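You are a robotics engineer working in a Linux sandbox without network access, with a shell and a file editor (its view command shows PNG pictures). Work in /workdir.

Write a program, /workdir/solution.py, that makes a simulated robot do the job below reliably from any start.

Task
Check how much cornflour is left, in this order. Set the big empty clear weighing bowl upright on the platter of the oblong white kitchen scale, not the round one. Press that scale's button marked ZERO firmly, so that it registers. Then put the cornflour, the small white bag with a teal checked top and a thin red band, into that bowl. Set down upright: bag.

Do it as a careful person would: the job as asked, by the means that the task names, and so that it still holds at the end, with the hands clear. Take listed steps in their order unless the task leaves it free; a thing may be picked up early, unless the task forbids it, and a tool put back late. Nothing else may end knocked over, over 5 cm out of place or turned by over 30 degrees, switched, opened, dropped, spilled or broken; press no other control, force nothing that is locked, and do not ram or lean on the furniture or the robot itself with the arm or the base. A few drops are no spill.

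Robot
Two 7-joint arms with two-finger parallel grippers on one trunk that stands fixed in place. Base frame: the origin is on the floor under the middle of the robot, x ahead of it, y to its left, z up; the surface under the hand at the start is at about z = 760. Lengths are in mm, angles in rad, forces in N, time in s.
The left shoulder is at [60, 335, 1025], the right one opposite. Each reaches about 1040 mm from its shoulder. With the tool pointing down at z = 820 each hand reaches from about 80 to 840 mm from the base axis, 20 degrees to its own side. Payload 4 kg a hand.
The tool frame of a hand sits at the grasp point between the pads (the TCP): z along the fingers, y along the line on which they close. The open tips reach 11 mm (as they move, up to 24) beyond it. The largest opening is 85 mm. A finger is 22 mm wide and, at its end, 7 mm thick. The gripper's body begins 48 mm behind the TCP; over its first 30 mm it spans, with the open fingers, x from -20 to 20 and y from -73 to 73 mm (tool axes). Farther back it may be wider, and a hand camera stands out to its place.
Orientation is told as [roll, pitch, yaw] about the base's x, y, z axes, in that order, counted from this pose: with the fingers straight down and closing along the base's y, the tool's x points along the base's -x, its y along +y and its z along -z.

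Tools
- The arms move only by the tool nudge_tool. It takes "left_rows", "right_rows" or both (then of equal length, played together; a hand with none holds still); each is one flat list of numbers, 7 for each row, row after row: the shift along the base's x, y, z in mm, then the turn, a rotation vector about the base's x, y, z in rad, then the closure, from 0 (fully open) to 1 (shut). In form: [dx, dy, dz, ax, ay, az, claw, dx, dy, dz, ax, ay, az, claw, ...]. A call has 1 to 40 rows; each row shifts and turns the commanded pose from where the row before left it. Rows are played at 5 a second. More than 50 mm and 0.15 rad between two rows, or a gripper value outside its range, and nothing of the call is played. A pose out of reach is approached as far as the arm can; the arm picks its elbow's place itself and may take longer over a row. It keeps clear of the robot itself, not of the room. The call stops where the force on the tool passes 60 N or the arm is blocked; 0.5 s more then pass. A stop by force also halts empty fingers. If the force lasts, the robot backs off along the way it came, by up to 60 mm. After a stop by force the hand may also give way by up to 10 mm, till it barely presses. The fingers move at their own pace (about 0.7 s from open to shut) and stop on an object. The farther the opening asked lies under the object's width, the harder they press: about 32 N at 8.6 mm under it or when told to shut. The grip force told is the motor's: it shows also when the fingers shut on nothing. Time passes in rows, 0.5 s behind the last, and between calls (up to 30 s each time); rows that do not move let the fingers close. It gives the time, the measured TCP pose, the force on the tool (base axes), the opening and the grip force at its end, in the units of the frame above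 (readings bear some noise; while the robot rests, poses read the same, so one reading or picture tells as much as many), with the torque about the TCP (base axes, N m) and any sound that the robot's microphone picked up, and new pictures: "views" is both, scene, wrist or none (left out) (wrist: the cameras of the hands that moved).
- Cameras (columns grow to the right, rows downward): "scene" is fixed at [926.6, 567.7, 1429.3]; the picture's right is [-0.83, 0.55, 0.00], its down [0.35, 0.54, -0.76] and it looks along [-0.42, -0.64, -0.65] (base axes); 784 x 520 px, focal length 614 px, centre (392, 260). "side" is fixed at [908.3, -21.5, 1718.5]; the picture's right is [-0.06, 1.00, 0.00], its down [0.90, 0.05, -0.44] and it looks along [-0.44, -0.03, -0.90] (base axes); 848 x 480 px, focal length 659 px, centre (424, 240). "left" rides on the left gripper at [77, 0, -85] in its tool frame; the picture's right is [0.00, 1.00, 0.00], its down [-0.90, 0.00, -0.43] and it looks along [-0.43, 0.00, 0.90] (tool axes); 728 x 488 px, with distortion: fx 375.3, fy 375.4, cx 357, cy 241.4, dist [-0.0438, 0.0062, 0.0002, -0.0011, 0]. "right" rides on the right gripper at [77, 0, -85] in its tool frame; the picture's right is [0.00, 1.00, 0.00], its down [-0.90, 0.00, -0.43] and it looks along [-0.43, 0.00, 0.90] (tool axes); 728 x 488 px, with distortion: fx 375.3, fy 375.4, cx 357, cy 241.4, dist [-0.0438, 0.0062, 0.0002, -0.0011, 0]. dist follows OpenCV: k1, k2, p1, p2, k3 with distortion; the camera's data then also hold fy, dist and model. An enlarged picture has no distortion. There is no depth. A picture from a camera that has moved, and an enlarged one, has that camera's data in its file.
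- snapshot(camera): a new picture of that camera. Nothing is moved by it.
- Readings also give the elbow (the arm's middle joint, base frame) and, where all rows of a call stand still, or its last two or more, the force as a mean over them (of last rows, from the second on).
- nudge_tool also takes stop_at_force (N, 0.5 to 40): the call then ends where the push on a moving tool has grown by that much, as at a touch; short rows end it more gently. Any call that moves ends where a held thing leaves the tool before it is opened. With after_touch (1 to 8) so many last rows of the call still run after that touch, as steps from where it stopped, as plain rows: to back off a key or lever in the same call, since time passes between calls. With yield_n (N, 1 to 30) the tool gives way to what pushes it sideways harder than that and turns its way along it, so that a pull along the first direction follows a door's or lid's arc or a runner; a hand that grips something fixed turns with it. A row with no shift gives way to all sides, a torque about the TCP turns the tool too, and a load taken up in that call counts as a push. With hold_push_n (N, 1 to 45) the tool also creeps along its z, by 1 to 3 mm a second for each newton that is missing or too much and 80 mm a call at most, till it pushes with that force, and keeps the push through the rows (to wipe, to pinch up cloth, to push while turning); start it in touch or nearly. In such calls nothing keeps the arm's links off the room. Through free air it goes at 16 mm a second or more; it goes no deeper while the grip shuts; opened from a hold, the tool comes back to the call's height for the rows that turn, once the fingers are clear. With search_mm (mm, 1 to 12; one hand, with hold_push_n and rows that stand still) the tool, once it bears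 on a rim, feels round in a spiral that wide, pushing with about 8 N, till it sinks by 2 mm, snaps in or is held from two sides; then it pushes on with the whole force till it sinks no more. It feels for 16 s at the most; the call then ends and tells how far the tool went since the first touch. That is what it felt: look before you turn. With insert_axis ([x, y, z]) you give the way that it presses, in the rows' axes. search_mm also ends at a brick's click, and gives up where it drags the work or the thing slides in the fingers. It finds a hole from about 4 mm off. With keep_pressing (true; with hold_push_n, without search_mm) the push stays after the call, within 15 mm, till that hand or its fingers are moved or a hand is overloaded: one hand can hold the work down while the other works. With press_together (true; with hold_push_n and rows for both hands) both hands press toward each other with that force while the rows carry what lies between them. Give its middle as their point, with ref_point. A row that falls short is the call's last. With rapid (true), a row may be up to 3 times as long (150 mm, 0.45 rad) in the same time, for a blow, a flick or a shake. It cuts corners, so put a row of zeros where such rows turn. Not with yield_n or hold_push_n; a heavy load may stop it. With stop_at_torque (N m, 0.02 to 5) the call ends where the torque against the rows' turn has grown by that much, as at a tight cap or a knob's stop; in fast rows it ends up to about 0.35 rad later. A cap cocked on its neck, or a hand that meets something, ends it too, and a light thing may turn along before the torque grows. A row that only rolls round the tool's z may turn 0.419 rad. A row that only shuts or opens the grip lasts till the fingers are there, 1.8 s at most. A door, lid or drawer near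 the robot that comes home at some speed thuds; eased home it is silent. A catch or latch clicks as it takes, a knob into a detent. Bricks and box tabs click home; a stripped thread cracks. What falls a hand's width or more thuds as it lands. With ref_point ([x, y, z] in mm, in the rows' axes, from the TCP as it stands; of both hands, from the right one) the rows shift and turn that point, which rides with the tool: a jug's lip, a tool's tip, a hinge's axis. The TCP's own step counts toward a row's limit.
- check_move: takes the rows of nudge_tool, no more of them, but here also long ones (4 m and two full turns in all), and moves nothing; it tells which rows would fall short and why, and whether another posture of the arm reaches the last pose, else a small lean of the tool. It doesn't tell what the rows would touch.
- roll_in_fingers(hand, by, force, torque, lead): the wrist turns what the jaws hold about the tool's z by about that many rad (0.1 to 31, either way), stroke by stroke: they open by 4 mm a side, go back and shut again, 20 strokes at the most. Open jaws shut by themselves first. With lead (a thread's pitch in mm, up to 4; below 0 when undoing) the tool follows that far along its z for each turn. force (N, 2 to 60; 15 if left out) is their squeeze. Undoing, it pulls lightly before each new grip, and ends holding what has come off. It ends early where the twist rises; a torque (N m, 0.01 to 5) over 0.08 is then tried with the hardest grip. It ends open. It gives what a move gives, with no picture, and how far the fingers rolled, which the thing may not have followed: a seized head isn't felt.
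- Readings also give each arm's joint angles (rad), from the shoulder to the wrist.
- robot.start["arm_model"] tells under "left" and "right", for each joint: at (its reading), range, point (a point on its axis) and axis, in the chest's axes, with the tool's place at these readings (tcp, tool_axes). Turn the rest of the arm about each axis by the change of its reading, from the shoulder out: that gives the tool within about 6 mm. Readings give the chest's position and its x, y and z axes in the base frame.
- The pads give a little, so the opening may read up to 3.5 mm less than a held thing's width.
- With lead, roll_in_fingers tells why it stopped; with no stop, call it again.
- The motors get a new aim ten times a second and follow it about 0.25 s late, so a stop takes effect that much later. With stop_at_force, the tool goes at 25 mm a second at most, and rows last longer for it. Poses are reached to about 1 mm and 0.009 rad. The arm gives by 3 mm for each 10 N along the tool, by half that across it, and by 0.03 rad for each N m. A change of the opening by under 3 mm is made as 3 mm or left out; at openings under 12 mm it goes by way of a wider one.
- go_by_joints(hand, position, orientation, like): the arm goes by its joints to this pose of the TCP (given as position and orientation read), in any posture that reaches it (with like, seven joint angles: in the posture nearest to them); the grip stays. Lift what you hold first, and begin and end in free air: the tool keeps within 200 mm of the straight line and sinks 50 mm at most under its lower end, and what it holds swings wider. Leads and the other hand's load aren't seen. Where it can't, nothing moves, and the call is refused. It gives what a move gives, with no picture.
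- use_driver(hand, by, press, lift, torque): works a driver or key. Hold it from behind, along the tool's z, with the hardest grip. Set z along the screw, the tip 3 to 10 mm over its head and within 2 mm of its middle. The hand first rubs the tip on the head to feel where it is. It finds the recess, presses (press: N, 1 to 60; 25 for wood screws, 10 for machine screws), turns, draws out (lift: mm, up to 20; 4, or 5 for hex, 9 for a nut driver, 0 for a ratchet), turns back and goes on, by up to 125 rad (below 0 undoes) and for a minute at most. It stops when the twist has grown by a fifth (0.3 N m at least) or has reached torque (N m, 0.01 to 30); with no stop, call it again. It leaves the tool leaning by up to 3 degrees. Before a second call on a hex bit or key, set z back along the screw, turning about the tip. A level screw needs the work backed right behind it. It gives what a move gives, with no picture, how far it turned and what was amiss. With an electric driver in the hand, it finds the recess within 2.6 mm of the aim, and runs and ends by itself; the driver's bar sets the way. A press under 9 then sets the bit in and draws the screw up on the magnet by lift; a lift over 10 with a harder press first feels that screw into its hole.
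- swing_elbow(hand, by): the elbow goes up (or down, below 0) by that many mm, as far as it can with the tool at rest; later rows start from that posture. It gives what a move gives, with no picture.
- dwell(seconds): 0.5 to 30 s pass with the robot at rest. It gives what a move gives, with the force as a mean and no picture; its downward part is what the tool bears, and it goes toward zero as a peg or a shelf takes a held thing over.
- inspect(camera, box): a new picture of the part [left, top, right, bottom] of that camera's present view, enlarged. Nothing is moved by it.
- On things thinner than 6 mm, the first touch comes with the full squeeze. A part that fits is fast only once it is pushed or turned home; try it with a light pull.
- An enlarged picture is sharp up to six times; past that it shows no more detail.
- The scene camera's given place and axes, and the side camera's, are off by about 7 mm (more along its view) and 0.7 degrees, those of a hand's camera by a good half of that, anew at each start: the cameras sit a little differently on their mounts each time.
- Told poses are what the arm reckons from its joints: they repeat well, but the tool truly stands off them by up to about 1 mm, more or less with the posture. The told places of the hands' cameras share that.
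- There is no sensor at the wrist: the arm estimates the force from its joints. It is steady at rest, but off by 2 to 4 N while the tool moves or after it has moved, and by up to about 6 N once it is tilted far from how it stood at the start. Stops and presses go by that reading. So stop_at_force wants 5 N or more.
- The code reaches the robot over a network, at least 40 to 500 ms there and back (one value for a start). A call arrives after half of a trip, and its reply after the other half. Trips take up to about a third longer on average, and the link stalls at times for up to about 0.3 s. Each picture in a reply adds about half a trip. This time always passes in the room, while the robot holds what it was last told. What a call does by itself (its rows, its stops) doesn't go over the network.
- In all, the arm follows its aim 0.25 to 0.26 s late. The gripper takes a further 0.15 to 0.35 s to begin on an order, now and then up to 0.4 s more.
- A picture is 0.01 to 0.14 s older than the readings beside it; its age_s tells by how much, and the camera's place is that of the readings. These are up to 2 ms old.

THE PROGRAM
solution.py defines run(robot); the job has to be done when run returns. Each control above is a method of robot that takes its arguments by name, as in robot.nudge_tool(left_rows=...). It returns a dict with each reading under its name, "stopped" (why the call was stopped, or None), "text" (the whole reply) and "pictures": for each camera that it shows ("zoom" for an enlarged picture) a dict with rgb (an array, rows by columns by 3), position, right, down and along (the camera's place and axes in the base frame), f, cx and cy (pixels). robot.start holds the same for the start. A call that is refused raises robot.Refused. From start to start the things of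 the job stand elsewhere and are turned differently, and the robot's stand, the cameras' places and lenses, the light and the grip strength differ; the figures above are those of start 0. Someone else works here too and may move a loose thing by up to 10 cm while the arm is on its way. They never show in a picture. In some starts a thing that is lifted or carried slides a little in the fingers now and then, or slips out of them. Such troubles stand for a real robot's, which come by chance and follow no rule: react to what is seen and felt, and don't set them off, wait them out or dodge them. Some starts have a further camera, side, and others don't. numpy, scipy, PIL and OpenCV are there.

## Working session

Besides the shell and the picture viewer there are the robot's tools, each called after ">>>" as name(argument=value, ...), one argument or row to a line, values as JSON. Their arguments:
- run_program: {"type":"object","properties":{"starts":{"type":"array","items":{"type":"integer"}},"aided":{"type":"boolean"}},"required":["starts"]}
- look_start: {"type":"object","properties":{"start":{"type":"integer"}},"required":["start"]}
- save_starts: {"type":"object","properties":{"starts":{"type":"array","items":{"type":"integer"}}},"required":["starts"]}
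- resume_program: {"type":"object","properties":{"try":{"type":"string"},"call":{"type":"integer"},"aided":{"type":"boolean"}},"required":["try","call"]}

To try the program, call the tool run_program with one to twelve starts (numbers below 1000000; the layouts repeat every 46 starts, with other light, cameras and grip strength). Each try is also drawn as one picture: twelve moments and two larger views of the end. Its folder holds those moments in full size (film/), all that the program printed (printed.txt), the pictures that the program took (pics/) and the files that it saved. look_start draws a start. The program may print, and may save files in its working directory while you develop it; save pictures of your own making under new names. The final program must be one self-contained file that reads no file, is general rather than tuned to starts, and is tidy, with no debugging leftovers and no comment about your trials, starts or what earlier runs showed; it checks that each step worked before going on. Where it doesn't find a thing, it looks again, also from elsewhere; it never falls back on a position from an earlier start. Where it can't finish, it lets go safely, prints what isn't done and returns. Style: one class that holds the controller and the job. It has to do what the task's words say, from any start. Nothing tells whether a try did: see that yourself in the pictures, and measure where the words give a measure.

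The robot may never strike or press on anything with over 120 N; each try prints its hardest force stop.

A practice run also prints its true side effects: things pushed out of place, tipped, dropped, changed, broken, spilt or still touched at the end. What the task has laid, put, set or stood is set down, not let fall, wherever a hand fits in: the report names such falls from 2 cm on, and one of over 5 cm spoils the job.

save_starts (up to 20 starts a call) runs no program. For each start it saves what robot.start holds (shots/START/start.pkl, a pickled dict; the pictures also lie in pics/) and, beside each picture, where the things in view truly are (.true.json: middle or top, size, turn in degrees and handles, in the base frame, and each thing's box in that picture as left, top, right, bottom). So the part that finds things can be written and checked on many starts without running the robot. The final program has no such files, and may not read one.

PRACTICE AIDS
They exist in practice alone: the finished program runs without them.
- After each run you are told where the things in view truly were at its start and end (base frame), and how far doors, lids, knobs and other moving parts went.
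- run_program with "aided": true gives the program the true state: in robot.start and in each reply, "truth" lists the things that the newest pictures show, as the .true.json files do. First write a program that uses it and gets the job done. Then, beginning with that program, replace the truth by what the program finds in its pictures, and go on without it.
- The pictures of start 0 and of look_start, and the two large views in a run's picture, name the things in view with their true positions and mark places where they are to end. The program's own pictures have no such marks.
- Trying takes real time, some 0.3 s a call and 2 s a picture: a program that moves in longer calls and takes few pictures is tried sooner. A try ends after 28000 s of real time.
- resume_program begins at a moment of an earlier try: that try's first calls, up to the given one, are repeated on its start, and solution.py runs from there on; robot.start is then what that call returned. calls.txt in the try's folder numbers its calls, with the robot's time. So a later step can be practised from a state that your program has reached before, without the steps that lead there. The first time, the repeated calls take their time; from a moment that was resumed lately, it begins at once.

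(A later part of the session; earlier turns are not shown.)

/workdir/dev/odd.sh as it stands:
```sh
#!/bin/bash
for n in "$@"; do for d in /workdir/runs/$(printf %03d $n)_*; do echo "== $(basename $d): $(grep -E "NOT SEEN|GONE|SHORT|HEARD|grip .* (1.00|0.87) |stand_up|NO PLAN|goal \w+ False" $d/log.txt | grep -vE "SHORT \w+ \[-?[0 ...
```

>>> run_program(
  starts=[143,154,157,160,168,172,151,163,188,189],
)

```text
start 143: the program ran to its end; ended at 153 s after 68 calls; force stops 0; side effects: none; picture: runs/033_start143/film.png
truly, at the start (base frame, mm): weighing bowl middle [589.0, 110.0, 793.0], turned 20.0 degrees; scale platter top [700.0, -250.0, 800.0], turned -135.0 degrees; scale zero button middle [675.0, -149.0, 787.0], slid to -0.0 (shut 0.0, open 2.0); cornflour bag middle [809.0, 417.0, 822.0], turned -73.0 degrees; scale bowl top [589.0, 110.0, 764.0], turned 20.0 degrees; kitchen scale middle [707.0, -218.0, 780.0], turned 171.0 degrees; scale power button middle [761.0, -163.0, 787.0], slid to -0.0 (shut 0.0, open 2.0); round scale tare button middle [756.0, -339.0, 782.0], slid to -0.0 (shut 0.0, open 2.0); round scale power button middle [782.0, -339.0, 782.0], slid to -0.0 (shut 0.0, open 2.0); flour bowl middle [770.0, -428.0, 816.0], turned -130.0 degrees; spatula middle [821.0, -75.0, 766.0], turned -48.0 degrees; round scale middle [770.0, -406.0, 774.0], turned -179.0 degrees
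truly, at the end (base frame, mm): weighing bowl middle [701.0, -249.0, 833.0], turned 16.0 degrees; scale platter top [700.0, -250.0, 800.0], turned -135.0 degrees; scale zero button middle [675.0, -149.0, 787.0], slid to -0.0 (shut 0.0, open 2.0); cornflour bag middle [707.0, -251.0, 866.0]; scale bowl top [701.0, -249.0, 804.0], turned 16.0 degrees
truly, parts that move: scale zero button slides from 0 (shut) to 2 (open) mm: -0 at the start, -0 to 1.5 on the way, -0 at the end; scale power button slides from 0 (shut) to 2 (open) mm: -0 at the start, -0 to -0 on the way, -0 at the end; round scale tare button slides from 0 (shut) to 2 (open) mm: -0 at the start, -0 to -0 on the way, -0 at the end; round scale power button slides from 0 (shut) to 2 (open) mm: -0 at the start, -0 to -0 on the way, -0 at the end
Done: the cornflour stands in the bowl on the zeroed scale.

start 154: the program ran to its end; ended at 142 s after 73 calls; force stops 0; side effects: none; picture: runs/033_start154/film.png
truly, at the start (base frame, mm): weighing bowl middle [423.0, -92.0, 793.0], turned -179.0 degrees; scale platter top [772.0, -332.0, 800.0], turned -90.0 degrees; scale zero button middle [682.0, -279.0, 787.0], slid to -0.0 (shut 0.0, open 2.0); cornflour bag middle [383.0, 320.0, 822.0], turned -10.0 degrees; scale bowl top [423.0, -92.0, 764.0], turned -179.0 degrees; dough ball middle [664.0, 197.0, 773.0]; dough ball middle [682.0, 144.0, 773.0]; dough ball middle [712.0, 194.0, 774.0]; dough ball middle [724.0, 147.0, 774.0]; scale power button middle [754.0, -227.0, 787.0], slid to -0.0 (shut 0.0, open 2.0); dough ball middle [711.0, 245.0, 772.0]; kitchen scale middle [754.0, -304.0, 780.0], turned -144.0 degrees; dough ball middle [711.0, 289.0, 774.0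]; tray of dough balls middle [716.0, 275.0, 774.0], turned -87.0 degrees; dough ball middle [754.0, 198.0, 772.0]; dough ball middle [770.0, 151.0, 773.0]
truly, at the end (base frame, mm): weighing bowl middle [772.0, -330.0, 833.0], turned -120.0 degrees; scale platter top [772.0, -332.0, 800.0], turned -90.0 degrees; scale zero button middle [682.0, -279.0, 787.0], slid to -0.0 (shut 0.0, open 2.0); cornflour bag middle [774.0, -330.0, 866.0]; scale bowl top [772.0, -330.0, 804.0], turned -120.0 degrees
truly, parts that move: scale zero button slides from 0 (shut) to 2 (open) mm: -0 at the start, -0 to 1.5 on the way, -0 at the end; scale power button slides from 0 (shut) to 2 (open) mm: -0 at the start, -0 to -0 on the way, -0 at the end; round scale tare button slides from 0 (shut) to 2 (open) mm: -0 at the start, -0 to -0 on the way, -0 at the end; round scale power button slides from 0 (shut) to 2 (open) mm: -0 at the start, -0 to -0 on the way, -0 at the end
Done: the cornflour stands in the bowl on the zeroed scale.

start 157: the program ran to its end; ended at 128 s after 68 calls; force stops 0; side effects: none; picture: runs/033_start157/film.png
truly, at the start (base frame, mm): weighing bowl middle [523.0, 33.0, 793.0], turned 79.0 degrees; scale platter top [700.0, -321.0, 800.0], turned -135.0 degrees; scale zero button middle [675.0, -220.0, 787.0], slid to -0.0 (shut 0.0, open 2.0); cornflour bag middle [906.0, 274.0, 822.0], turned -107.0 degrees; scale bowl top [523.0, 33.0, 764.0], turned 79.0 degrees; kitchen scale middle [707.0, -288.0, 780.0], turned 171.0 degrees; scale power button middle [761.0, -233.0, 787.0], slid to -0.0 (shut 0.0, open 2.0); round scale tare button middle [756.0, -410.0, 782.0], slid to -0.0 (shut 0.0, open 2.0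); round scale power button middle [782.0, -410.0, 782.0], slid to -0.0 (shut 0.0, open 2.0)
truly, at the end (base frame, mm): weighing bowl middle [701.0, -322.0, 833.0], turned 15.0 degrees; scale platter top [700.0, -321.0, 800.0], turned -135.0 degrees; scale zero button middle [675.0, -220.0, 787.0], slid to -0.0 (shut 0.0, open 2.0); cornflour bag middle [711.0, -325.0, 866.0]; scale bowl top [701.0, -322.0, 804.0], turned 15.0 degrees
truly, parts that move: scale zero button slides from 0 (shut) to 2 (open) mm: -0 at the start, -0 to 1.5 on the way, -0 at the end; scale power button slides from 0 (shut) to 2 (open) mm: -0 at the start, -0 to -0 on the way, -0 at the end; round scale tare button slides from 0 (shut) to 2 (open) mm: -0 at the start, -0 to -0 on the way, -0 at the end; round scale power button slides from 0 (shut) to 2 (open) mm: -0 at the start, -0 to -0 on the way, -0 at the end
Done: the cornflour stands in the bowl on the zeroed scale.

start 160: the program ran to its end; ended at 152 s after 69 calls; force stops 0; side effects: none; picture: runs/033_start160/film.png
truly, at the start (base frame, mm): weighing bowl middle [563.0, 122.0, 793.0], turned -170.0 degrees; scale platter top [665.0, -286.0, 800.0], turned -135.0 degrees; scale zero button middle [639.0, -184.0, 787.0], slid to -0.0 (shut 0.0, open 2.0); cornflour bag middle [964.0, 434.0, 822.0], turned -103.0 degrees; scale bowl top [563.0, 122.0, 764.0], turned -170.0 degrees; kitchen scale middle [672.0, -253.0, 780.0], turned 171.0 degrees; scale power button middle [726.0, -198.0, 787.0], slid to -0.0 (shut 0.0, open 2.0)
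truly, at the end (base frame, mm): weighing bowl middle [666.0, -291.0, 833.0], turned -164.0 degrees; scale platter top [665.0, -286.0, 800.0], turned -135.0 degrees; scale zero button middle [639.0, -184.0, 787.0], slid to -0.0 (shut 0.0, open 2.0); cornflour bag middle [673.0, -296.0, 866.0]; scale bowl top [666.0, -291.0, 804.0], turned -164.0 degrees
truly, parts that move: scale zero button slides from 0 (shut) to 2 (open) mm: -0 at the start, -0 to 1.5 on the way, -0 at the end; scale power button slides from 0 (shut) to 2 (open) mm: -0 at the start, -0 to -0 on the way, -0 at the end; round scale tare button slides from 0 (shut) to 2 (open) mm: -0 at the start, -0 to -0 on the way, -0 at the end; round scale power button slides from 0 (shut) to 2 (open) mm: -0 at the start, -0 to -0 on the way, -0 at the end
Done: the cornflour stands in the bowl on the zeroed scale.

start 168: the program ran to its end; ended at 143 s after 68 calls; force stops 0; side effects: none; picture: runs/033_start168/film.png
truly, at the start (base frame, mm): weighing bowl middle [703.0, 283.0, 793.0], turned -134.0 degrees; scale platter top [700.0, -250.0, 800.0], turned -135.0 degrees; scale zero button middle [675.0, -149.0, 787.0], slid to -0.0 (shut 0.0, open 2.0); cornflour bag middle [905.0, 419.0, 822.0], turned -84.0 degrees; scale bowl top [703.0, 283.0, 764.0], turned -134.0 degrees; kitchen scale middle [707.0, -218.0, 780.0], turned 171.0 degrees; scale power button middle [761.0, -163.0, 787.0], slid to -0.0 (shut 0.0, open 2.0)
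truly, at the end (base frame, mm): weighing bowl middle [700.0, -251.0, 833.0], turned -165.0 degrees; scale platter top [700.0, -250.0, 800.0], turned -135.0 degrees; scale zero button middle [675.0, -149.0, 787.0], slid to -0.0 (shut 0.0, open 2.0); cornflour bag middle [706.0, -259.0, 866.0]; scale bowl top [700.0, -251.0, 804.0], turned -165.0 degrees
truly, parts that move: scale zero button slides from 0 (shut) to 2 (open) mm: -0 at the start, -0 to 1.5 on the way, -0 at the end; scale power button slides from 0 (shut) to 2 (open) mm: -0 at the start, -0 to -0 on the way, -0 at the end; round scale tare button slides from 0 (shut) to 2 (open) mm: -0 at the start, -0 to -0 on the way, -0 at the end; round scale power button slides from 0 (shut) to 2 (open) mm: -0 at the start, -0 to -0 on the way, -0 at the end
Done: the cornflour stands in the bowl on the zeroed scale.

start 172: the program ran to its end; ended at 129 s after 68 calls; force stops 0; side effects: none; picture: runs/033_start172/film.png
truly, at the start (base frame, mm): weighing bowl middle [552.0, -30.0, 793.0], turned 55.0 degrees; scale platter top [665.0, -356.0, 800.0], turned -135.0 degrees; scale zero button middle [639.0, -255.0, 787.0], slid to -0.0 (shut 0.0, open 2.0); cornflour bag middle [929.0, 408.0, 822.0], turned -93.0 degrees; scale bowl top [552.0, -30.0, 764.0], turned 55.0 degrees; kitchen scale middle [672.0, -324.0, 780.0], turned 171.0 degrees; scale power button middle [726.0, -269.0, 787.0], slid to -0.0 (shut 0.0, open 2.0); spatula middle [786.0, -181.0, 766.0], turned -48.0 degrees; round scale tare button middle [720.0, -445.0, 782.0], slid to -0.0 (shut 0.0, open 2.0); round scale power button middle [746.0, -445.0, 782.0], slid to -0.0 (shut 0.0, open 2.0)
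truly, at the end (base frame, mm): weighing bowl middle [667.0, -357.0, 833.0], turned 14.0 degrees; scale platter top [665.0, -356.0, 800.0], turned -135.0 degrees; scale zero button middle [639.0, -255.0, 787.0], slid to -0.0 (shut 0.0, open 2.0); cornflour bag middle [668.0, -364.0, 866.0]; scale bowl top [667.0, -357.0, 804.0], turned 14.0 degrees
truly, parts that move: scale zero button slides from 0 (shut) to 2 (open) mm: -0 at the start, -0 to 1.5 on the way, -0 at the end; scale power button slides from 0 (shut) to 2 (open) mm: -0 at the start, -0 to -0 on the way, -0 at the end; round scale tare button slides from 0 (shut) to 2 (open) mm: -0 at the start, -0 to -0 on the way, -0 at the end; round scale power button slides from 0 (shut) to 2 (open) mm: -0 at the start, -0 to -0 on the way, -0 at the end
Done: the cornflour stands in the bowl on the zeroed scale.

start 151: the program ran to its end; ended at 128 s after 67 calls; force stops 0; side effects: none; picture: runs/033_start151/film.png
truly, at the start (base frame, mm): weighing bowl middle [564.0, 118.0, 793.0], turned 1.0 degrees; scale platter top [665.0, -286.0, 800.0], turned -135.0 degrees; scale zero button middle [639.0, -184.0, 787.0], slid to -0.0 (shut 0.0, open 2.0); cornflour bag middle [855.0, 327.0, 822.0], turned -36.0 degrees; scale bowl top [564.0, 118.0, 764.0], turned 1.0 degrees; kitchen scale middle [672.0, -253.0, 780.0], turned 171.0 degrees; scale power button middle [726.0, -198.0, 787.0], slid to -0.0 (shut 0.0, open 2.0)
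truly, at the end (base frame, mm): weighing bowl middle [666.0, -288.0, 833.0], turned 16.0 degrees; scale platter top [665.0, -286.0, 800.0], turned -135.0 degrees; scale zero button middle [639.0, -184.0, 787.0], slid to -0.0 (shut 0.0, open 2.0); cornflour bag middle [663.0, -291.0, 866.0]; scale bowl top [666.0, -288.0, 804.0], turned 16.0 degrees
truly, parts that move: scale zero button slides from 0 (shut) to 2 (open) mm: -0 at the start, -0 to 1.5 on the way, -0 at the end; scale power button slides from 0 (shut) to 2 (open) mm: -0 at the start, -0 to -0 on the way, -0 at the end; round scale tare button slides from 0 (shut) to 2 (open) mm: -0 at the start, -0 to -0 on the way, -0 at the end; round scale power button slides from 0 (shut) to 2 (open) mm: -0 at the start, -0 to -0 on the way, -0 at the end
Done: the cornflour stands in the bowl on the zeroed scale.

start 163: the program ran to its end; ended at 134 s after 67 calls; force stops 0; side effects: none; picture: runs/033_start163/film.png
truly, at the start (base frame, mm): weighing bowl middle [525.0, 101.0, 793.0], turned -95.0 degrees; scale platter top [665.0, -286.0, 800.0], turned -135.0 degrees; scale zero button middle [639.0, -184.0, 787.0], slid to -0.0 (shut 0.0, open 2.0); cornflour bag middle [766.0, 374.0, 822.0], turned 43.0 degrees; scale bowl top [525.0, 101.0, 764.0], turned -95.0 degrees; kitchen scale middle [672.0, -253.0, 780.0], turned 171.0 degrees; scale power button middle [726.0, -198.0, 787.0], slid to -0.0 (shut 0.0, open 2.0)
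truly, at the end (base frame, mm): weighing bowl middle [672.0, -291.0, 833.0], turned -164.0 degrees; scale platter top [665.0, -286.0, 800.0], turned -135.0 degrees; scale zero button middle [639.0, -184.0, 787.0], slid to -0.0 (shut 0.0, open 2.0); cornflour bag middle [659.0, -300.0, 866.0]; scale bowl top [672.0, -291.0, 804.0], turned -164.0 degrees
truly, parts that move: scale zero button slides from 0 (shut) to 2 (open) mm: -0 at the start, -0 to 1.5 on the way, -0 at the end; scale power button slides from 0 (shut) to 2 (open) mm: -0 at the start, -0 to -0 on the way, -0 at the end; round scale tare button slides from 0 (shut) to 2 (open) mm: -0 at the start, -0 to -0 on the way, -0 at the end; round scale power button slides from 0 (shut) to 2 (open) mm: -0 at the start, -0 to -0 on the way, -0 at the end
Done: the cornflour stands in the bowl on the zeroed scale.

start 188: the program ran to its end; ended at 130 s after 67 calls; force stops 0; side effects: none; picture: runs/033_start188/film.png
truly, at the start (base frame, mm): weighing bowl middle [599.0, 84.0, 793.0], turned 91.0 degrees; scale platter top [665.0, -356.0, 800.0], turned -135.0 degrees; scale zero button middle [639.0, -255.0, 787.0], slid to -0.0 (shut 0.0, open 2.0); cornflour bag middle [851.0, 321.0, 822.0], turned -40.0 degrees; scale bowl top [599.0, 84.0, 764.0], turned 91.0 degrees; kitchen scale middle [672.0, -324.0, 780.0], turned 171.0 degrees; scale power button middle [726.0, -269.0, 787.0], slid to -0.0 (shut 0.0, open 2.0); round scale tare button middle [720.0, -445.0, 782.0], slid to -0.0 (shut 0.0, open 2.0); round scale power button middle [746.0, -445.0, 782.0], slid to -0.0 (shut 0.0, open 2.0); spatula middle [786.0, -181.0, 766.0], turned -48.0 degrees; flour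 bowl middle [735.0, -534.0, 816.0], turned -130.0 degrees
truly, at the end (base frame, mm): weighing bowl middle [666.0, -361.0, 833.0], turned 12.0 degrees; scale platter top [665.0, -356.0, 800.0], turned -135.0 degrees; scale zero button middle [639.0, -255.0, 787.0], slid to -0.0 (shut 0.0, open 2.0); cornflour bag middle [657.0, -359.0, 866.0]; scale bowl top [666.0, -361.0, 804.0], turned 12.0 degrees
truly, parts that move: scale zero button slides from 0 (shut) to 2 (open) mm: -0 at the start, -0 to 1.5 on the way, -0 at the end; scale power button slides from 0 (shut) to 2 (open) mm: -0 at the start, -0 to -0 on the way, -0 at the end; round scale tare button slides from 0 (shut) to 2 (open) mm: -0 at the start, -0 to -0 on the way, -0 at the end; round scale power button slides from 0 (shut) to 2 (open) mm: -0 at the start, -0 to -0 on the way, -0 at the end
Done: the cornflour stands in the bowl on the zeroed scale.

start 189: the program ran to its end; ended at 136 s after 68 calls; force stops 0; side effects: none; picture: runs/033_start189/film.png
truly, at the start (base frame, mm): weighing bowl middle [589.0, 110.0, 793.0], turned 20.0 degrees; scale platter top [700.0, -250.0, 800.0], turned -135.0 degrees; scale zero button middle [675.0, -149.0, 787.0], slid to -0.0 (shut 0.0, open 2.0); cornflour bag middle [809.0, 417.0, 822.0], turned -73.0 degrees; scale bowl top [589.0, 110.0, 764.0], turned 20.0 degrees; kitchen scale middle [707.0, -218.0, 780.0], turned 171.0 degrees; scale power button middle [761.0, -163.0, 787.0], slid to -0.0 (shut 0.0, open 2.0)
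truly, at the end (base frame, mm): weighing bowl middle [702.0, -252.0, 833.0], turned 15.0 degrees; scale platter top [700.0, -250.0, 800.0], turned -135.0 degrees; scale zero button middle [675.0, -149.0, 787.0], slid to -0.0 (shut 0.0, open 2.0); cornflour bag middle [711.0, -248.0, 866.0]; scale bowl top [702.0, -252.0, 804.0], turned 15.0 degrees
truly, parts that move: scale zero button slides from 0 (shut) to 2 (open) mm: -0 at the start, -0 to 1.5 on the way, -0 at the end; scale power button slides from 0 (shut) to 2 (open) mm: -0 at the start, -0 to -0 on the way, -0 at the end; round scale tare button slides from 0 (shut) to 2 (open) mm: -0 at the start, -0 to -0 on the way, -0 at the end; round scale power button slides from 0 (shut) to 2 (open) mm: -0 at the start, -0 to -0 on the way, -0 at the end
Done: the cornflour stands in the bowl on the zeroed scale.
```

```bash
cd /workdir; bash dev/odd.sh 33; grep -A1 "transfer bag" runs/033_*/log.txt | grep begin | cut -c6-
```

```text
== 033_start143:  46 left 1.00 w 3.2 f 26.5; 60  left [1,0,5,0,0,0] touch; 108 sight NOT SEEN bag; 113 left 0.87 w 15.2 f 15.0; 129  left [0,0,4,0,0,0] touch;  bag left#19 (([704,-245,804,169],0.80  bag scene#20 (([705,-240,804,172],0.83  bowl right#21 (([697,-249,800,17],0.51)) 
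== 033_start151:  40 left 1.00 w 3.1 f 19.7; 52  left [1,-1,4,0,0,0] touch; 95 left 0.87 w 13.9 f 9.9;  bag left#18 (([666,-299,804,348],0.84  bag scene#19 (([669,-295,804,348],0.86  bowl right#20 (([668,-288,800,16],0.55)) 
== 033_start154:  45 close_in GONE; 47 stands_at_goal bowl False; 58 right 1.00 w 3.7 f 39.6; 70  right [0,0,5,0,0,0] touch; 104 sight NOT SEEN bag; 108 right 0.87 w 13.6 f 16.3; 123  right [1,-1,6,0,0,0] touch;  bag right#21 (([778,-335,804,25],0.81  bag scene#22 (([779,-336,804,27],0.89  bowl right#23 (([773,-330,800,60],0.53)) 
== 033_start157:  45 sight NOT SEEN bowl; 47 right 1.00 w 3.6 f 17.2; 58  right [0,0,5,0,0,0] touch; 96 left 0.87 w 15.5 f 12.1;  bag left#19 (([711,-323,804,146],0.81  bag scene#20 (([715,-318,804,152],0.88  bowl right#21 (([703,-323,800,14],0.47)) 
== 033_start160:  45 left 1.00 w 3.0 f 23.7; 59  left [0,0,16,0,0,0] touch; 60  left [0,0,16,0,0,0] touch; 112 left 0.87 w 14.8 f 15.2;  bag left#19 (([671,-291,804,161],0.81  bag scene#20 (([675,-290,804,166],0.90  bowl right#21 (([669,-292,800,15],0.47)) 
== 033_start163:  46 sight NOT SEEN bowl; 49 right 1.00 w 3.6 f 19.3; 60  right [0,0,11,0,0,0] touch; 100 left 0.87 w 14.3 f 9.6; 114  left [0,-1,6,0,0,0] touch;  bag left#18 (([662,-306,804,350],0.80  bag scene#19 (([663,-309,804,351],0.89  bowl right#20 (([672,-293,800,15],0.55)) 
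== 033_start168:  44 left 1.00 w 3.2 f 32.5; 105 left 0.87 w 14.3 f 18.0; 120  left [0,0,5,0,0,0] touch;  bag left#19 (([705,-251,804,174],0.80  bag scene#20 (([705,-257,804,177],0.91  bowl right#21 (([699,-254,800,16],0.48)) 
== 033_start172:  47 right 1.00 w 3.7 f 28.5; 58  right [0,0,4,0,0,0] touch; 95 left 0.87 w 14.3 f 16.6;  bag left#19 (([668,-359,804,150],0.78  bag scene#20 (([668,-363,804,154],0.92  bowl right#21 (([667,-360,800,14],0.55)) 
== 033_start188:  47 right 1.00 w 3.7 f 25.4; 58  right [1,0,9,0,0,0] touch; 98 left 0.87 w 12.7 f 9.3;  bag left#18 (([658,-363,804,338],0.81  bag scene#19 (([651,-367,804,340],0.89  bowl right#20 (([664,-360,800,11],0.52)) 
== 033_start189:  42 left 1.00 w 3.3 f 16.7; 101 left 0.87 w 15.5 f 12.5;  bag left#19 (([711,-244,804,170],0.83  bag scene#20 (([713,-237,804,167],0.89  bowl right#21 (([702,-251,800,17],0.47)) 
033_start143/log.txt- 102  begin left ([812,411,837,79,-12,48],[691,-253,977,-24,0,48])
033_start151/log.txt-  87  begin left ([837,345,853,-55,0,48],[643,-278,993,-24,0,48])
033_start154/log.txt-  99  begin right ([382,319,842,-19,12,15],[769,-328,982,12,0,15])
033_start157/log.txt-  88  begin left ([904,263,838,53,-12,48],[694,-318,978,-48,0,48])
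033_start160/log.txt- 101  begin left ([962,428,834,38,-12,48],[662,-293,974,-36,0,48])
033_start163/log.txt-  91  begin left ([740,357,853,24,0,48],[642,-281,993,-24,0,48])
033_start168/log.txt-  95  begin left ([907,416,834,57,-12,48],[697,-256,974,-24,0,48])
033_start172/log.txt-  86  begin left ([926,404,834,49,-12,48],[662,-361,974,-48,0,48])
033_start188/log.txt-  90  begin left ([834,343,853,-60,0,48],[644,-343,993,-48,0,48])
033_start189/log.txt-  91  begin left ([812,409,837,79,-12,48],[695,-253,977,-24,0,48])
```

```bash
cd /workdir; wc -l dev/main.py; cat dev/main.py | sed -n 1,330p
```

```text
903 dev/main.py
"""Weighs the cornflour: bowl onto the oblong scale, press ZERO, bag upright into the bowl.

Lengths are in mm and angles in rad, in the base frame.
A hand's pose is [x, y, z, heading, roll, pitch]: heading is where its camera side faces,
and with a positive pitch the fingers point that way too.
A thing's place is [x, y, z, yaw], z being the level that it stands on.
A model is an array of (point, direction) pairs in the thing's own frame.
A plan is (cost, hand, poses).
"""
import itertools

import cv2
import numpy as np
from scipy import fft
from scipy.spatial.transform import Rotation

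rad = np.radians
norm = np.linalg.norm

SIDE = {'left': 1, 'right': -1}
SHOULDER = {hand: np.array([60.0, 335.0 * side, 1025.0]) for hand, side in SIDE.items()}
TABLE = 760.0
PLATTER = TABLE + 40
CRUISE = TABLE + 230
WRIST = 309.5
CAMERA_AT = np.array([77.0, 0.0, -85.0])
CAMERA_ALONG = np.array([-0.431, 0.0, 0.902])
FINGERTIP = np.array([-9.0, 0.0, 24.0])
HAND_HULL = np.array([(x * sx, y * sy, z) for sx in (1, -1) for sy in (1, -1) for x, y, z in (
    (11, 35, 20), (20, 60, -20), (20, 73, -55), (56, 25, -80), (40, 40, -130))] + [(96, 0, -100)])
WORK_AREA = np.array([[150.0, -750.0], [1000.0, 850.0]])
LOOKOUTS = [(500, 250), (700, -250), (800, 300), (450, -100), (550, 550), (450, -450)]

ZERO_KEY = np.array([96.0, 41.0, 29.0])
BOWL_HEIGHT = 65.0
BOWL_FLOOR = 4.0
BOWL_WALLS = [(123.0, rad(32)), (90.0, rad(24.5))]
BAG_NECK = np.array([0.0, 3.0, 70.0])
BAG_TIP = np.array([-50.0, 21.0, 123.0])
BAG_TWIST = rad(-8)
# Closure of the fingers on the way in, holding, and letting go.
CLOSURES = {'bowl': (0.45, 1.0, 0.6), 'bag': (0.0, 0.87, 0.1)}
# Match that counts anywhere, and match that confirms an expected place.
MATCHES = {'scale': (0.38, 0.22), 'bowl': (0.37, 0.22), 'bag': (0.76, 0.58)}
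SYMMETRY = {'scale': 2 * np.pi, 'bowl': np.pi, 'bag': 2 * np.pi}
GOAL_LEVEL = {'bowl': PLATTER, 'bag': PLATTER + BOWL_FLOOR}
GOAL_RADIUS = {'bowl': 16, 'bag': 45}


# ---------------------------------------------------------------- geometry

def wrap(angle, period=2 * np.pi):
    return (angle + period / 2) % period - period / 2


def bearing(vector):
    return np.arctan2(vector[1], vector[0])


def turned(vector, angle):
    return Rotation.from_rotvec([0, 0, angle]).apply(np.array(vector, float))


def gap(a, b):
    return norm(a[:2] - b[:2])


def pose(point, heading, roll=0.0, pitch=0.0):
    return np.r_[point, heading, roll, pitch].astype(float)


def frame(p):
    return Rotation.from_euler('ZXY', [p[3], p[4], -p[5]]).as_matrix() * [1, -1, -1]


def back(p, distance):
    return np.r_[p[:3] - distance * frame(p)[:, 2], p[3:]]


def up(p, height):
    return p + [0, 0, height, 0, 0, 0]


def rolled(p, roll):
    return pose(p[:3], p[3], roll, p[5])


def raised(p):
    return back(p, max(0.0, CRUISE - p[2]) / max(0.5, -frame(p)[2, 2]))


def moved_along(p, place, point, turn):
    """A pose or place p, after the thing at place has gone to point and turned."""
    return np.r_[point[:3] + turned(p[:3] - place[:3], turn), p[3] + turn, p[4:]]


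def carry_path(grasp, place, goal, turn, roll, lift):
    """Straight up by lift, then across to above the goal, turning and coming to roll on the way."""
    path = []
    for share in np.linspace(0, 1, 7):
        point = np.r_[place[:2] + share * (goal[:2] - place[:2]), place[2] + lift]
        path.append(rolled(moved_along(grasp, place, point, turn * min(1.0, 1.2 * share)),
                           grasp[4] + share * (roll - grasp[4])))
    return path


def alike(p, q):
    return norm(p[:3] - q[:3]) < 25 and np.abs(p[3:] - q[3:]).max() < 0.15


def placed(places, model):
    places = np.atleast_2d(places)
    turn = Rotation.from_euler('z', -places[:, 3:]).as_matrix()
    return model[:, 0] @ turn + places[:, None, :3], model[:, 1] @ turn


# ---------------------------------------------------------------- shapes

def trace(corners, step):
    """Points and tangents along a line."""
    corners = np.array(corners, float)
    run = np.r_[0, np.cumsum(norm(np.diff(corners, axis=0), axis=1))]
    marks = np.linspace(0, run[-1], round(run[-1] / step) + 1)
    points = np.column_stack([np.interp(marks, run, column) for column in corners.T])
    steps = np.diff(points, axis=0)
    return np.stack([points[:-1] + steps / 2, steps / norm(steps, axis=1)[:, None]], 1)


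def loop(corners, z, step):
    return trace([(x, y, z) for x, y in [*corners, corners[0]]], step)


def oval(a, b, power=2.0):
    angle = np.linspace(0, 2 * np.pi, 120, endpoint=False)
    way = np.c_[np.cos(angle), np.sin(angle)]
    return way * [a, b] / (np.abs(way) ** power).sum(1, keepdims=True) ** (1 / power)


def pad_edges():
    """Edges of the open fingers, in the tool frame."""
    edges = [((9.2, 43.5, 11), (9.2, 48.3, 11), 0.6), ((-8, 42.5, 11), (8, 42.5, 11), 1.2),
             ((-10.3, 42.5, 8), (-10.3, 42.5, -24), 2), ((11, 49.3, 8), (11, 49.3, -25.8), 2),
             ((11, 44.3, 8), (11, 44.3, -25.8), 2), ((11, 44.3, -25.8), (11, 49.3, -25.8), 0.6)]
    return np.vstack([trace(np.array([a, b]) * [1, side, 1], step)
                      for side in (1, -1) for a, b, step in edges])


def scale_outline():
    """Platter, panel, display, both keys and housing; x runs from the platter to the panel."""
    axis = np.array([0, -2.9])
    key = np.array([(82.2, 33.7), (110.4, 33.7), (105.5, 55.4), (87, 55.4)])
    display = np.array([(86.5, -19.8), (105.5, -19.8), (105.5, 19.8), (86.5, 19.8)])
    flank = np.array([(123, 2), (121, 37), (115, 62), (108, 73), (96, 77), (-25, 72), (-45, 64),
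                      (-56, 50), (-60, 17)])
    return np.vstack([
        loop(oval(55.7, 55.7), 39, 3), loop(oval(20.7, 63, 2.8) + axis + [96, 0], 29, 3),
        loop(display + axis, 29, 2), loop(key + axis, 29, 2), loop(key * [1, -1] + axis, 29, 2),
        loop(np.vstack([flank, flank[::-1] * [1, -1]]) + [0, -1.7], 20, 6)])


def bowl_outline():
    """Rim and foot ring; x runs along the bowl."""
    return np.vstack([loop(oval(123.2, 90.2, 2.9), 64, 4), loop(oval(53, 53), 2, 5)])


def bag_top():
    """The checked top as patches, each with its outward area; x runs from the tall corner on."""
    seam = [(-50, 21, 123), (-24, 18, 112), (-5, 8, 102), (17, 9, 102), (46, 4, 100)]
    front = [(-44, 0, 90), (-20, -8, 80), (2, -10, 70), (21, -20, 77), (46, -11, 74)]
    rear = [(-43, 22, 92), (-19, 27, 83), (2, 14, 73), (22, 10, 74), (40, 4, 74)]
    rings = [front + rear[::-1] + front[:1], seam + seam[::-1] + seam[:1]]
    marks = np.linspace(0, 10, 41)
    low, high = [np.column_stack([np.interp(marks, range(11), column) for column in zip(*ring)])
                 for ring in rings]
    net = np.linspace(low, high, 7)
    a, b, c, d = net[:-1, :-1], net[:-1, 1:], net[1:, 1:], net[1:, :-1]
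    return np.stack([(a + b + c + d) / 4, np.cross(b - d, c - a) / 2], 2).reshape(-1, 2, 3)


def bag_grasps():
    """Costs and poses of pinches under the checked top, in the bag's own frame.

    They stay shallow enough for the palm to clear the top.
    Where the bag's thin tip comes between the fingers' links it should be central, or they may catch it.
    """
    skews = rad([0, 10, -10, 20, -20, 30, -30, 38, -38, 45, -45])
    for end, skew, pitch in itertools.product((0, np.pi), skews, rad([0, 15, 25, 35, 42, 48, -15, -25])):
        level = pose(BAG_NECK, BAG_TWIST + end + skew, 0, pitch)
        top = (BAG[:, 0] - BAG_NECK) @ frame(level)
        shallower = max(0.0, -top[np.abs(top[:, 0]) < 26, 2].min() - 39)
        level = back(level, shallower)
        level[:3] -= frame(level)[:, 1] * shallower * np.sin(pitch) * np.tan(skew)
        cost = 2 * abs(pitch) + (pitch < 0) + (skew / 0.2) ** 2 + shallower / 20
        for roll in rad([0, 12, -12, 24, -24]):
            grasp = rolled(level, roll)
            tips = [(BAG_TIP - p[:3]) @ frame(p) for p in (level, grasp)]
            snag = max(abs(aside) * (abs(ahead) < 26) for ahead, aside, _ in tips)
            yield cost + (roll / 0.11) ** 2 + (snag / 8) ** 4, grasp


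PADS = pad_edges()
OUTLINES = {'scale': (scale_outline(), rad(np.arange(0, 360, 5))),
            'bowl': (bowl_outline(), rad(np.arange(0, 180, 6)))}
BAG = bag_top()
BAG_GRASPS = sorted(bag_grasps(), key=lambda entry: entry[0])


# ---------------------------------------------------------------- pictures

def camera_axes(view):
    return np.array([view['right'], view['down'], view['along']])


def pixels(view, points):
    local = np.float32(points - view['position']) @ np.float32(camera_axes(view).T)
    depth = np.maximum(local[..., 2], 1)
    x, y = local[..., 0] / depth, local[..., 1] / depth
    if view.get('dist') is not None:
        k1, k2, p1, p2, k3 = map(float, view['dist'])
        r2 = np.minimum(x * x + y * y, 4)
        k = 1 + r2 * (k1 + r2 * (k2 + r2 * k3))
        x, y = (x * k + 2 * p1 * x * y + p2 * (r2 + 2 * x * x),
                y * k + 2 * p2 * x * y + p1 * (r2 + 2 * y * y))
    return (np.float32(view['cx'] - 0.5 + view['f'] * x),
            np.float32(view['cy'] - 0.5 + view.get('fy', view['f']) * y))


def on_level(view, pixel, z):
    """Where the ray through a pixel comes down to the height z."""
    lens = np.array([[view['f'], 0, view['cx']], [0, view.get('fy', view['f']), view['cy']], [0, 0, 1]])
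    x, y = cv2.undistortPoints(np.array([[pixel]], float) + 0.5, lens, view.get('dist'))[0, 0]
    ray = np.array([x, y, 1]) @ camera_axes(view)
    return view['position'] + ray * (z - view['position'][2]) / min(ray[2], -1e-3)


def sample(image, where):
    return cv2.remap(image, *where, cv2.INTER_LINEAR)


def blur(image, sigma):
    return cv2.GaussianBlur(np.float32(image), (0, 0), sigma)


def morph(mask, operation, size):
    return cv2.morphologyEx(mask, operation, cv2.getStructuringElement(cv2.MORPH_ELLIPSE, (size, size)))


def climb(score, start, spread, count=200):
    """Maximises a score over batches of trials by the cross-entropy method."""
    random = np.random.default_rng(0)
    best = mean = np.array(start, float)
    cover = np.diag(np.square(spread, dtype=float))
    for _ in range(6):
        trials = np.vstack([best, random.multivariate_normal(mean, cover, count)])
        scores = score(trials)
        top = trials[np.argsort(-scores)[:count // 10]]
        cover = 0.75 * np.cov(top.T) + 0.15 * (top - mean).T @ (top - mean) / len(top) + 0.1 * cover
        best, mean = top[0], top.mean(0)
    return best, scores.max()


def shade(view):
    return np.log(np.float32(view['rgb']).mean(2) + 25)


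def edge_field(gray, faint=0.012):
    """Edge directions as doubled angles, so that light and dark sides count alike."""
    gray = blur(gray, 0.8)
    gx, gy = cv2.Scharr(gray, -1, 1, 0) / 32, cv2.Scharr(gray, -1, 0, 1) / 32
    return np.dstack([gx * gx - gy * gy, 2 * gx * gy]) / (gx * gx + gy * gy + faint ** 2)[..., None]


def edge_match(view, field, points, tangents):
    u, v = pixels(view, points)
    du, dv = np.subtract(pixels(view, points + tangents), (u, v))
    edge = sample(field, (u, v))
    return ((edge[..., 0] * (dv * dv - du * du) - edge[..., 1] * 2 * du * dv)
            / (du * du + dv * dv + 1e-6)).mean(1)


def mount_error(view, tcp, axes):
    """How far a hand's camera is off its told place, in its own axes, judged by the open fingers."""
    field = edge_field(shade(view), 0.03)
    points, tangents = tcp + PADS[:, 0] @ axes.T, PADS[:, 1] @ axes.T

    def scorer(sigma):
        soft = blur(field, sigma)
        return lambda shifts: edge_match(view, soft, points - (shifts @ camera_axes(view))[:, None], tangents)

    shifts = np.mgrid[-14:14.1:1.4, -12:12.1:1.2, -20:20.1:2].reshape(3, -1).T
    return climb(scorer(1.2), shifts[scorer(3)(shifts).argmax()], [1.2] * 3)


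def scan_outline(name, views, area, z, count, cell=3.0):
    """The likeliest places of an outline in an area, by correlation on the planes of its lines."""
    model, yaws = OUTLINES[name]
    origin, end = area + np.array([[-1], [1]]) * (np.abs(model[:, 0, :2]).max() + 20)
    columns, rows = [fft.next_fast_len(int(n)) for n in (end - origin) / cell]
    fine = origin + (np.dstack(np.mgrid[:2 * rows, :2 * columns][::-1]) - 0.5) * cell / 2
    heights = np.unique(model[:, 0, 2])

    def spectrum(view, height):
        gray = shade(view)
        u, v = pixels(view, np.dstack([fine, np.full(fine.shape[:2], z + height)]))
        inside = (u > 3) & (u < gray.shape[1] - 4) & (v > 3) & (v < gray.shape[0] - 4)
        field = blur(edge_field(sample(gray, (u, v))) * inside[..., None], 1.2)
        field = cv2.resize(field, (columns, rows), interpolation=cv2.INTER_AREA)
        return fft.fft2(field[..., 0] + 1j * field[..., 1])

    spectra = [np.array([spectrum(view, height) for height in heights]) for view in views]
    best, best_yaw = np.zeros((rows, columns)), np.zeros((rows, columns))
    for yaw in yaws:
        (points,), (tangents,) = placed([0, 0, 0, yaw], model)
        stencil = np.zeros((len(heights), rows, columns), np.complex64)
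        column, row = np.round(points[:, :2].T / cell).astype(int)
        np.add.at(stencil, (np.searchsorted(heights, model[:, 0, 2]), row, column),
                  -(tangents[:, 0] + 1j * tangents[:, 1]) ** 2)
        stencil = fft.fft2(stencil).conj()
        total = 0
        for view, seen in zip(views, spectra):
            match = np.maximum(fft.ifft2((seen * stencil).sum(0)).real, 0) ** 2
            slack = 2 * round(view['doubt'] / cell) + 1
            total = total + morph(match, cv2.MORPH_DILATE, slack) + 0.1 * match
        best_yaw[total > best] = yaw
        best = np.maximum(best, total)
    spots = origin + np.dstack(np.mgrid[:rows, :columns][::-1]) * cell
    best[((spots < area[0]) | (spots > area[1])).any(2)] = -1
    found = []
    for _ in range(count):
        peak = np.unravel_index(best.argmax(), best.shape)
```

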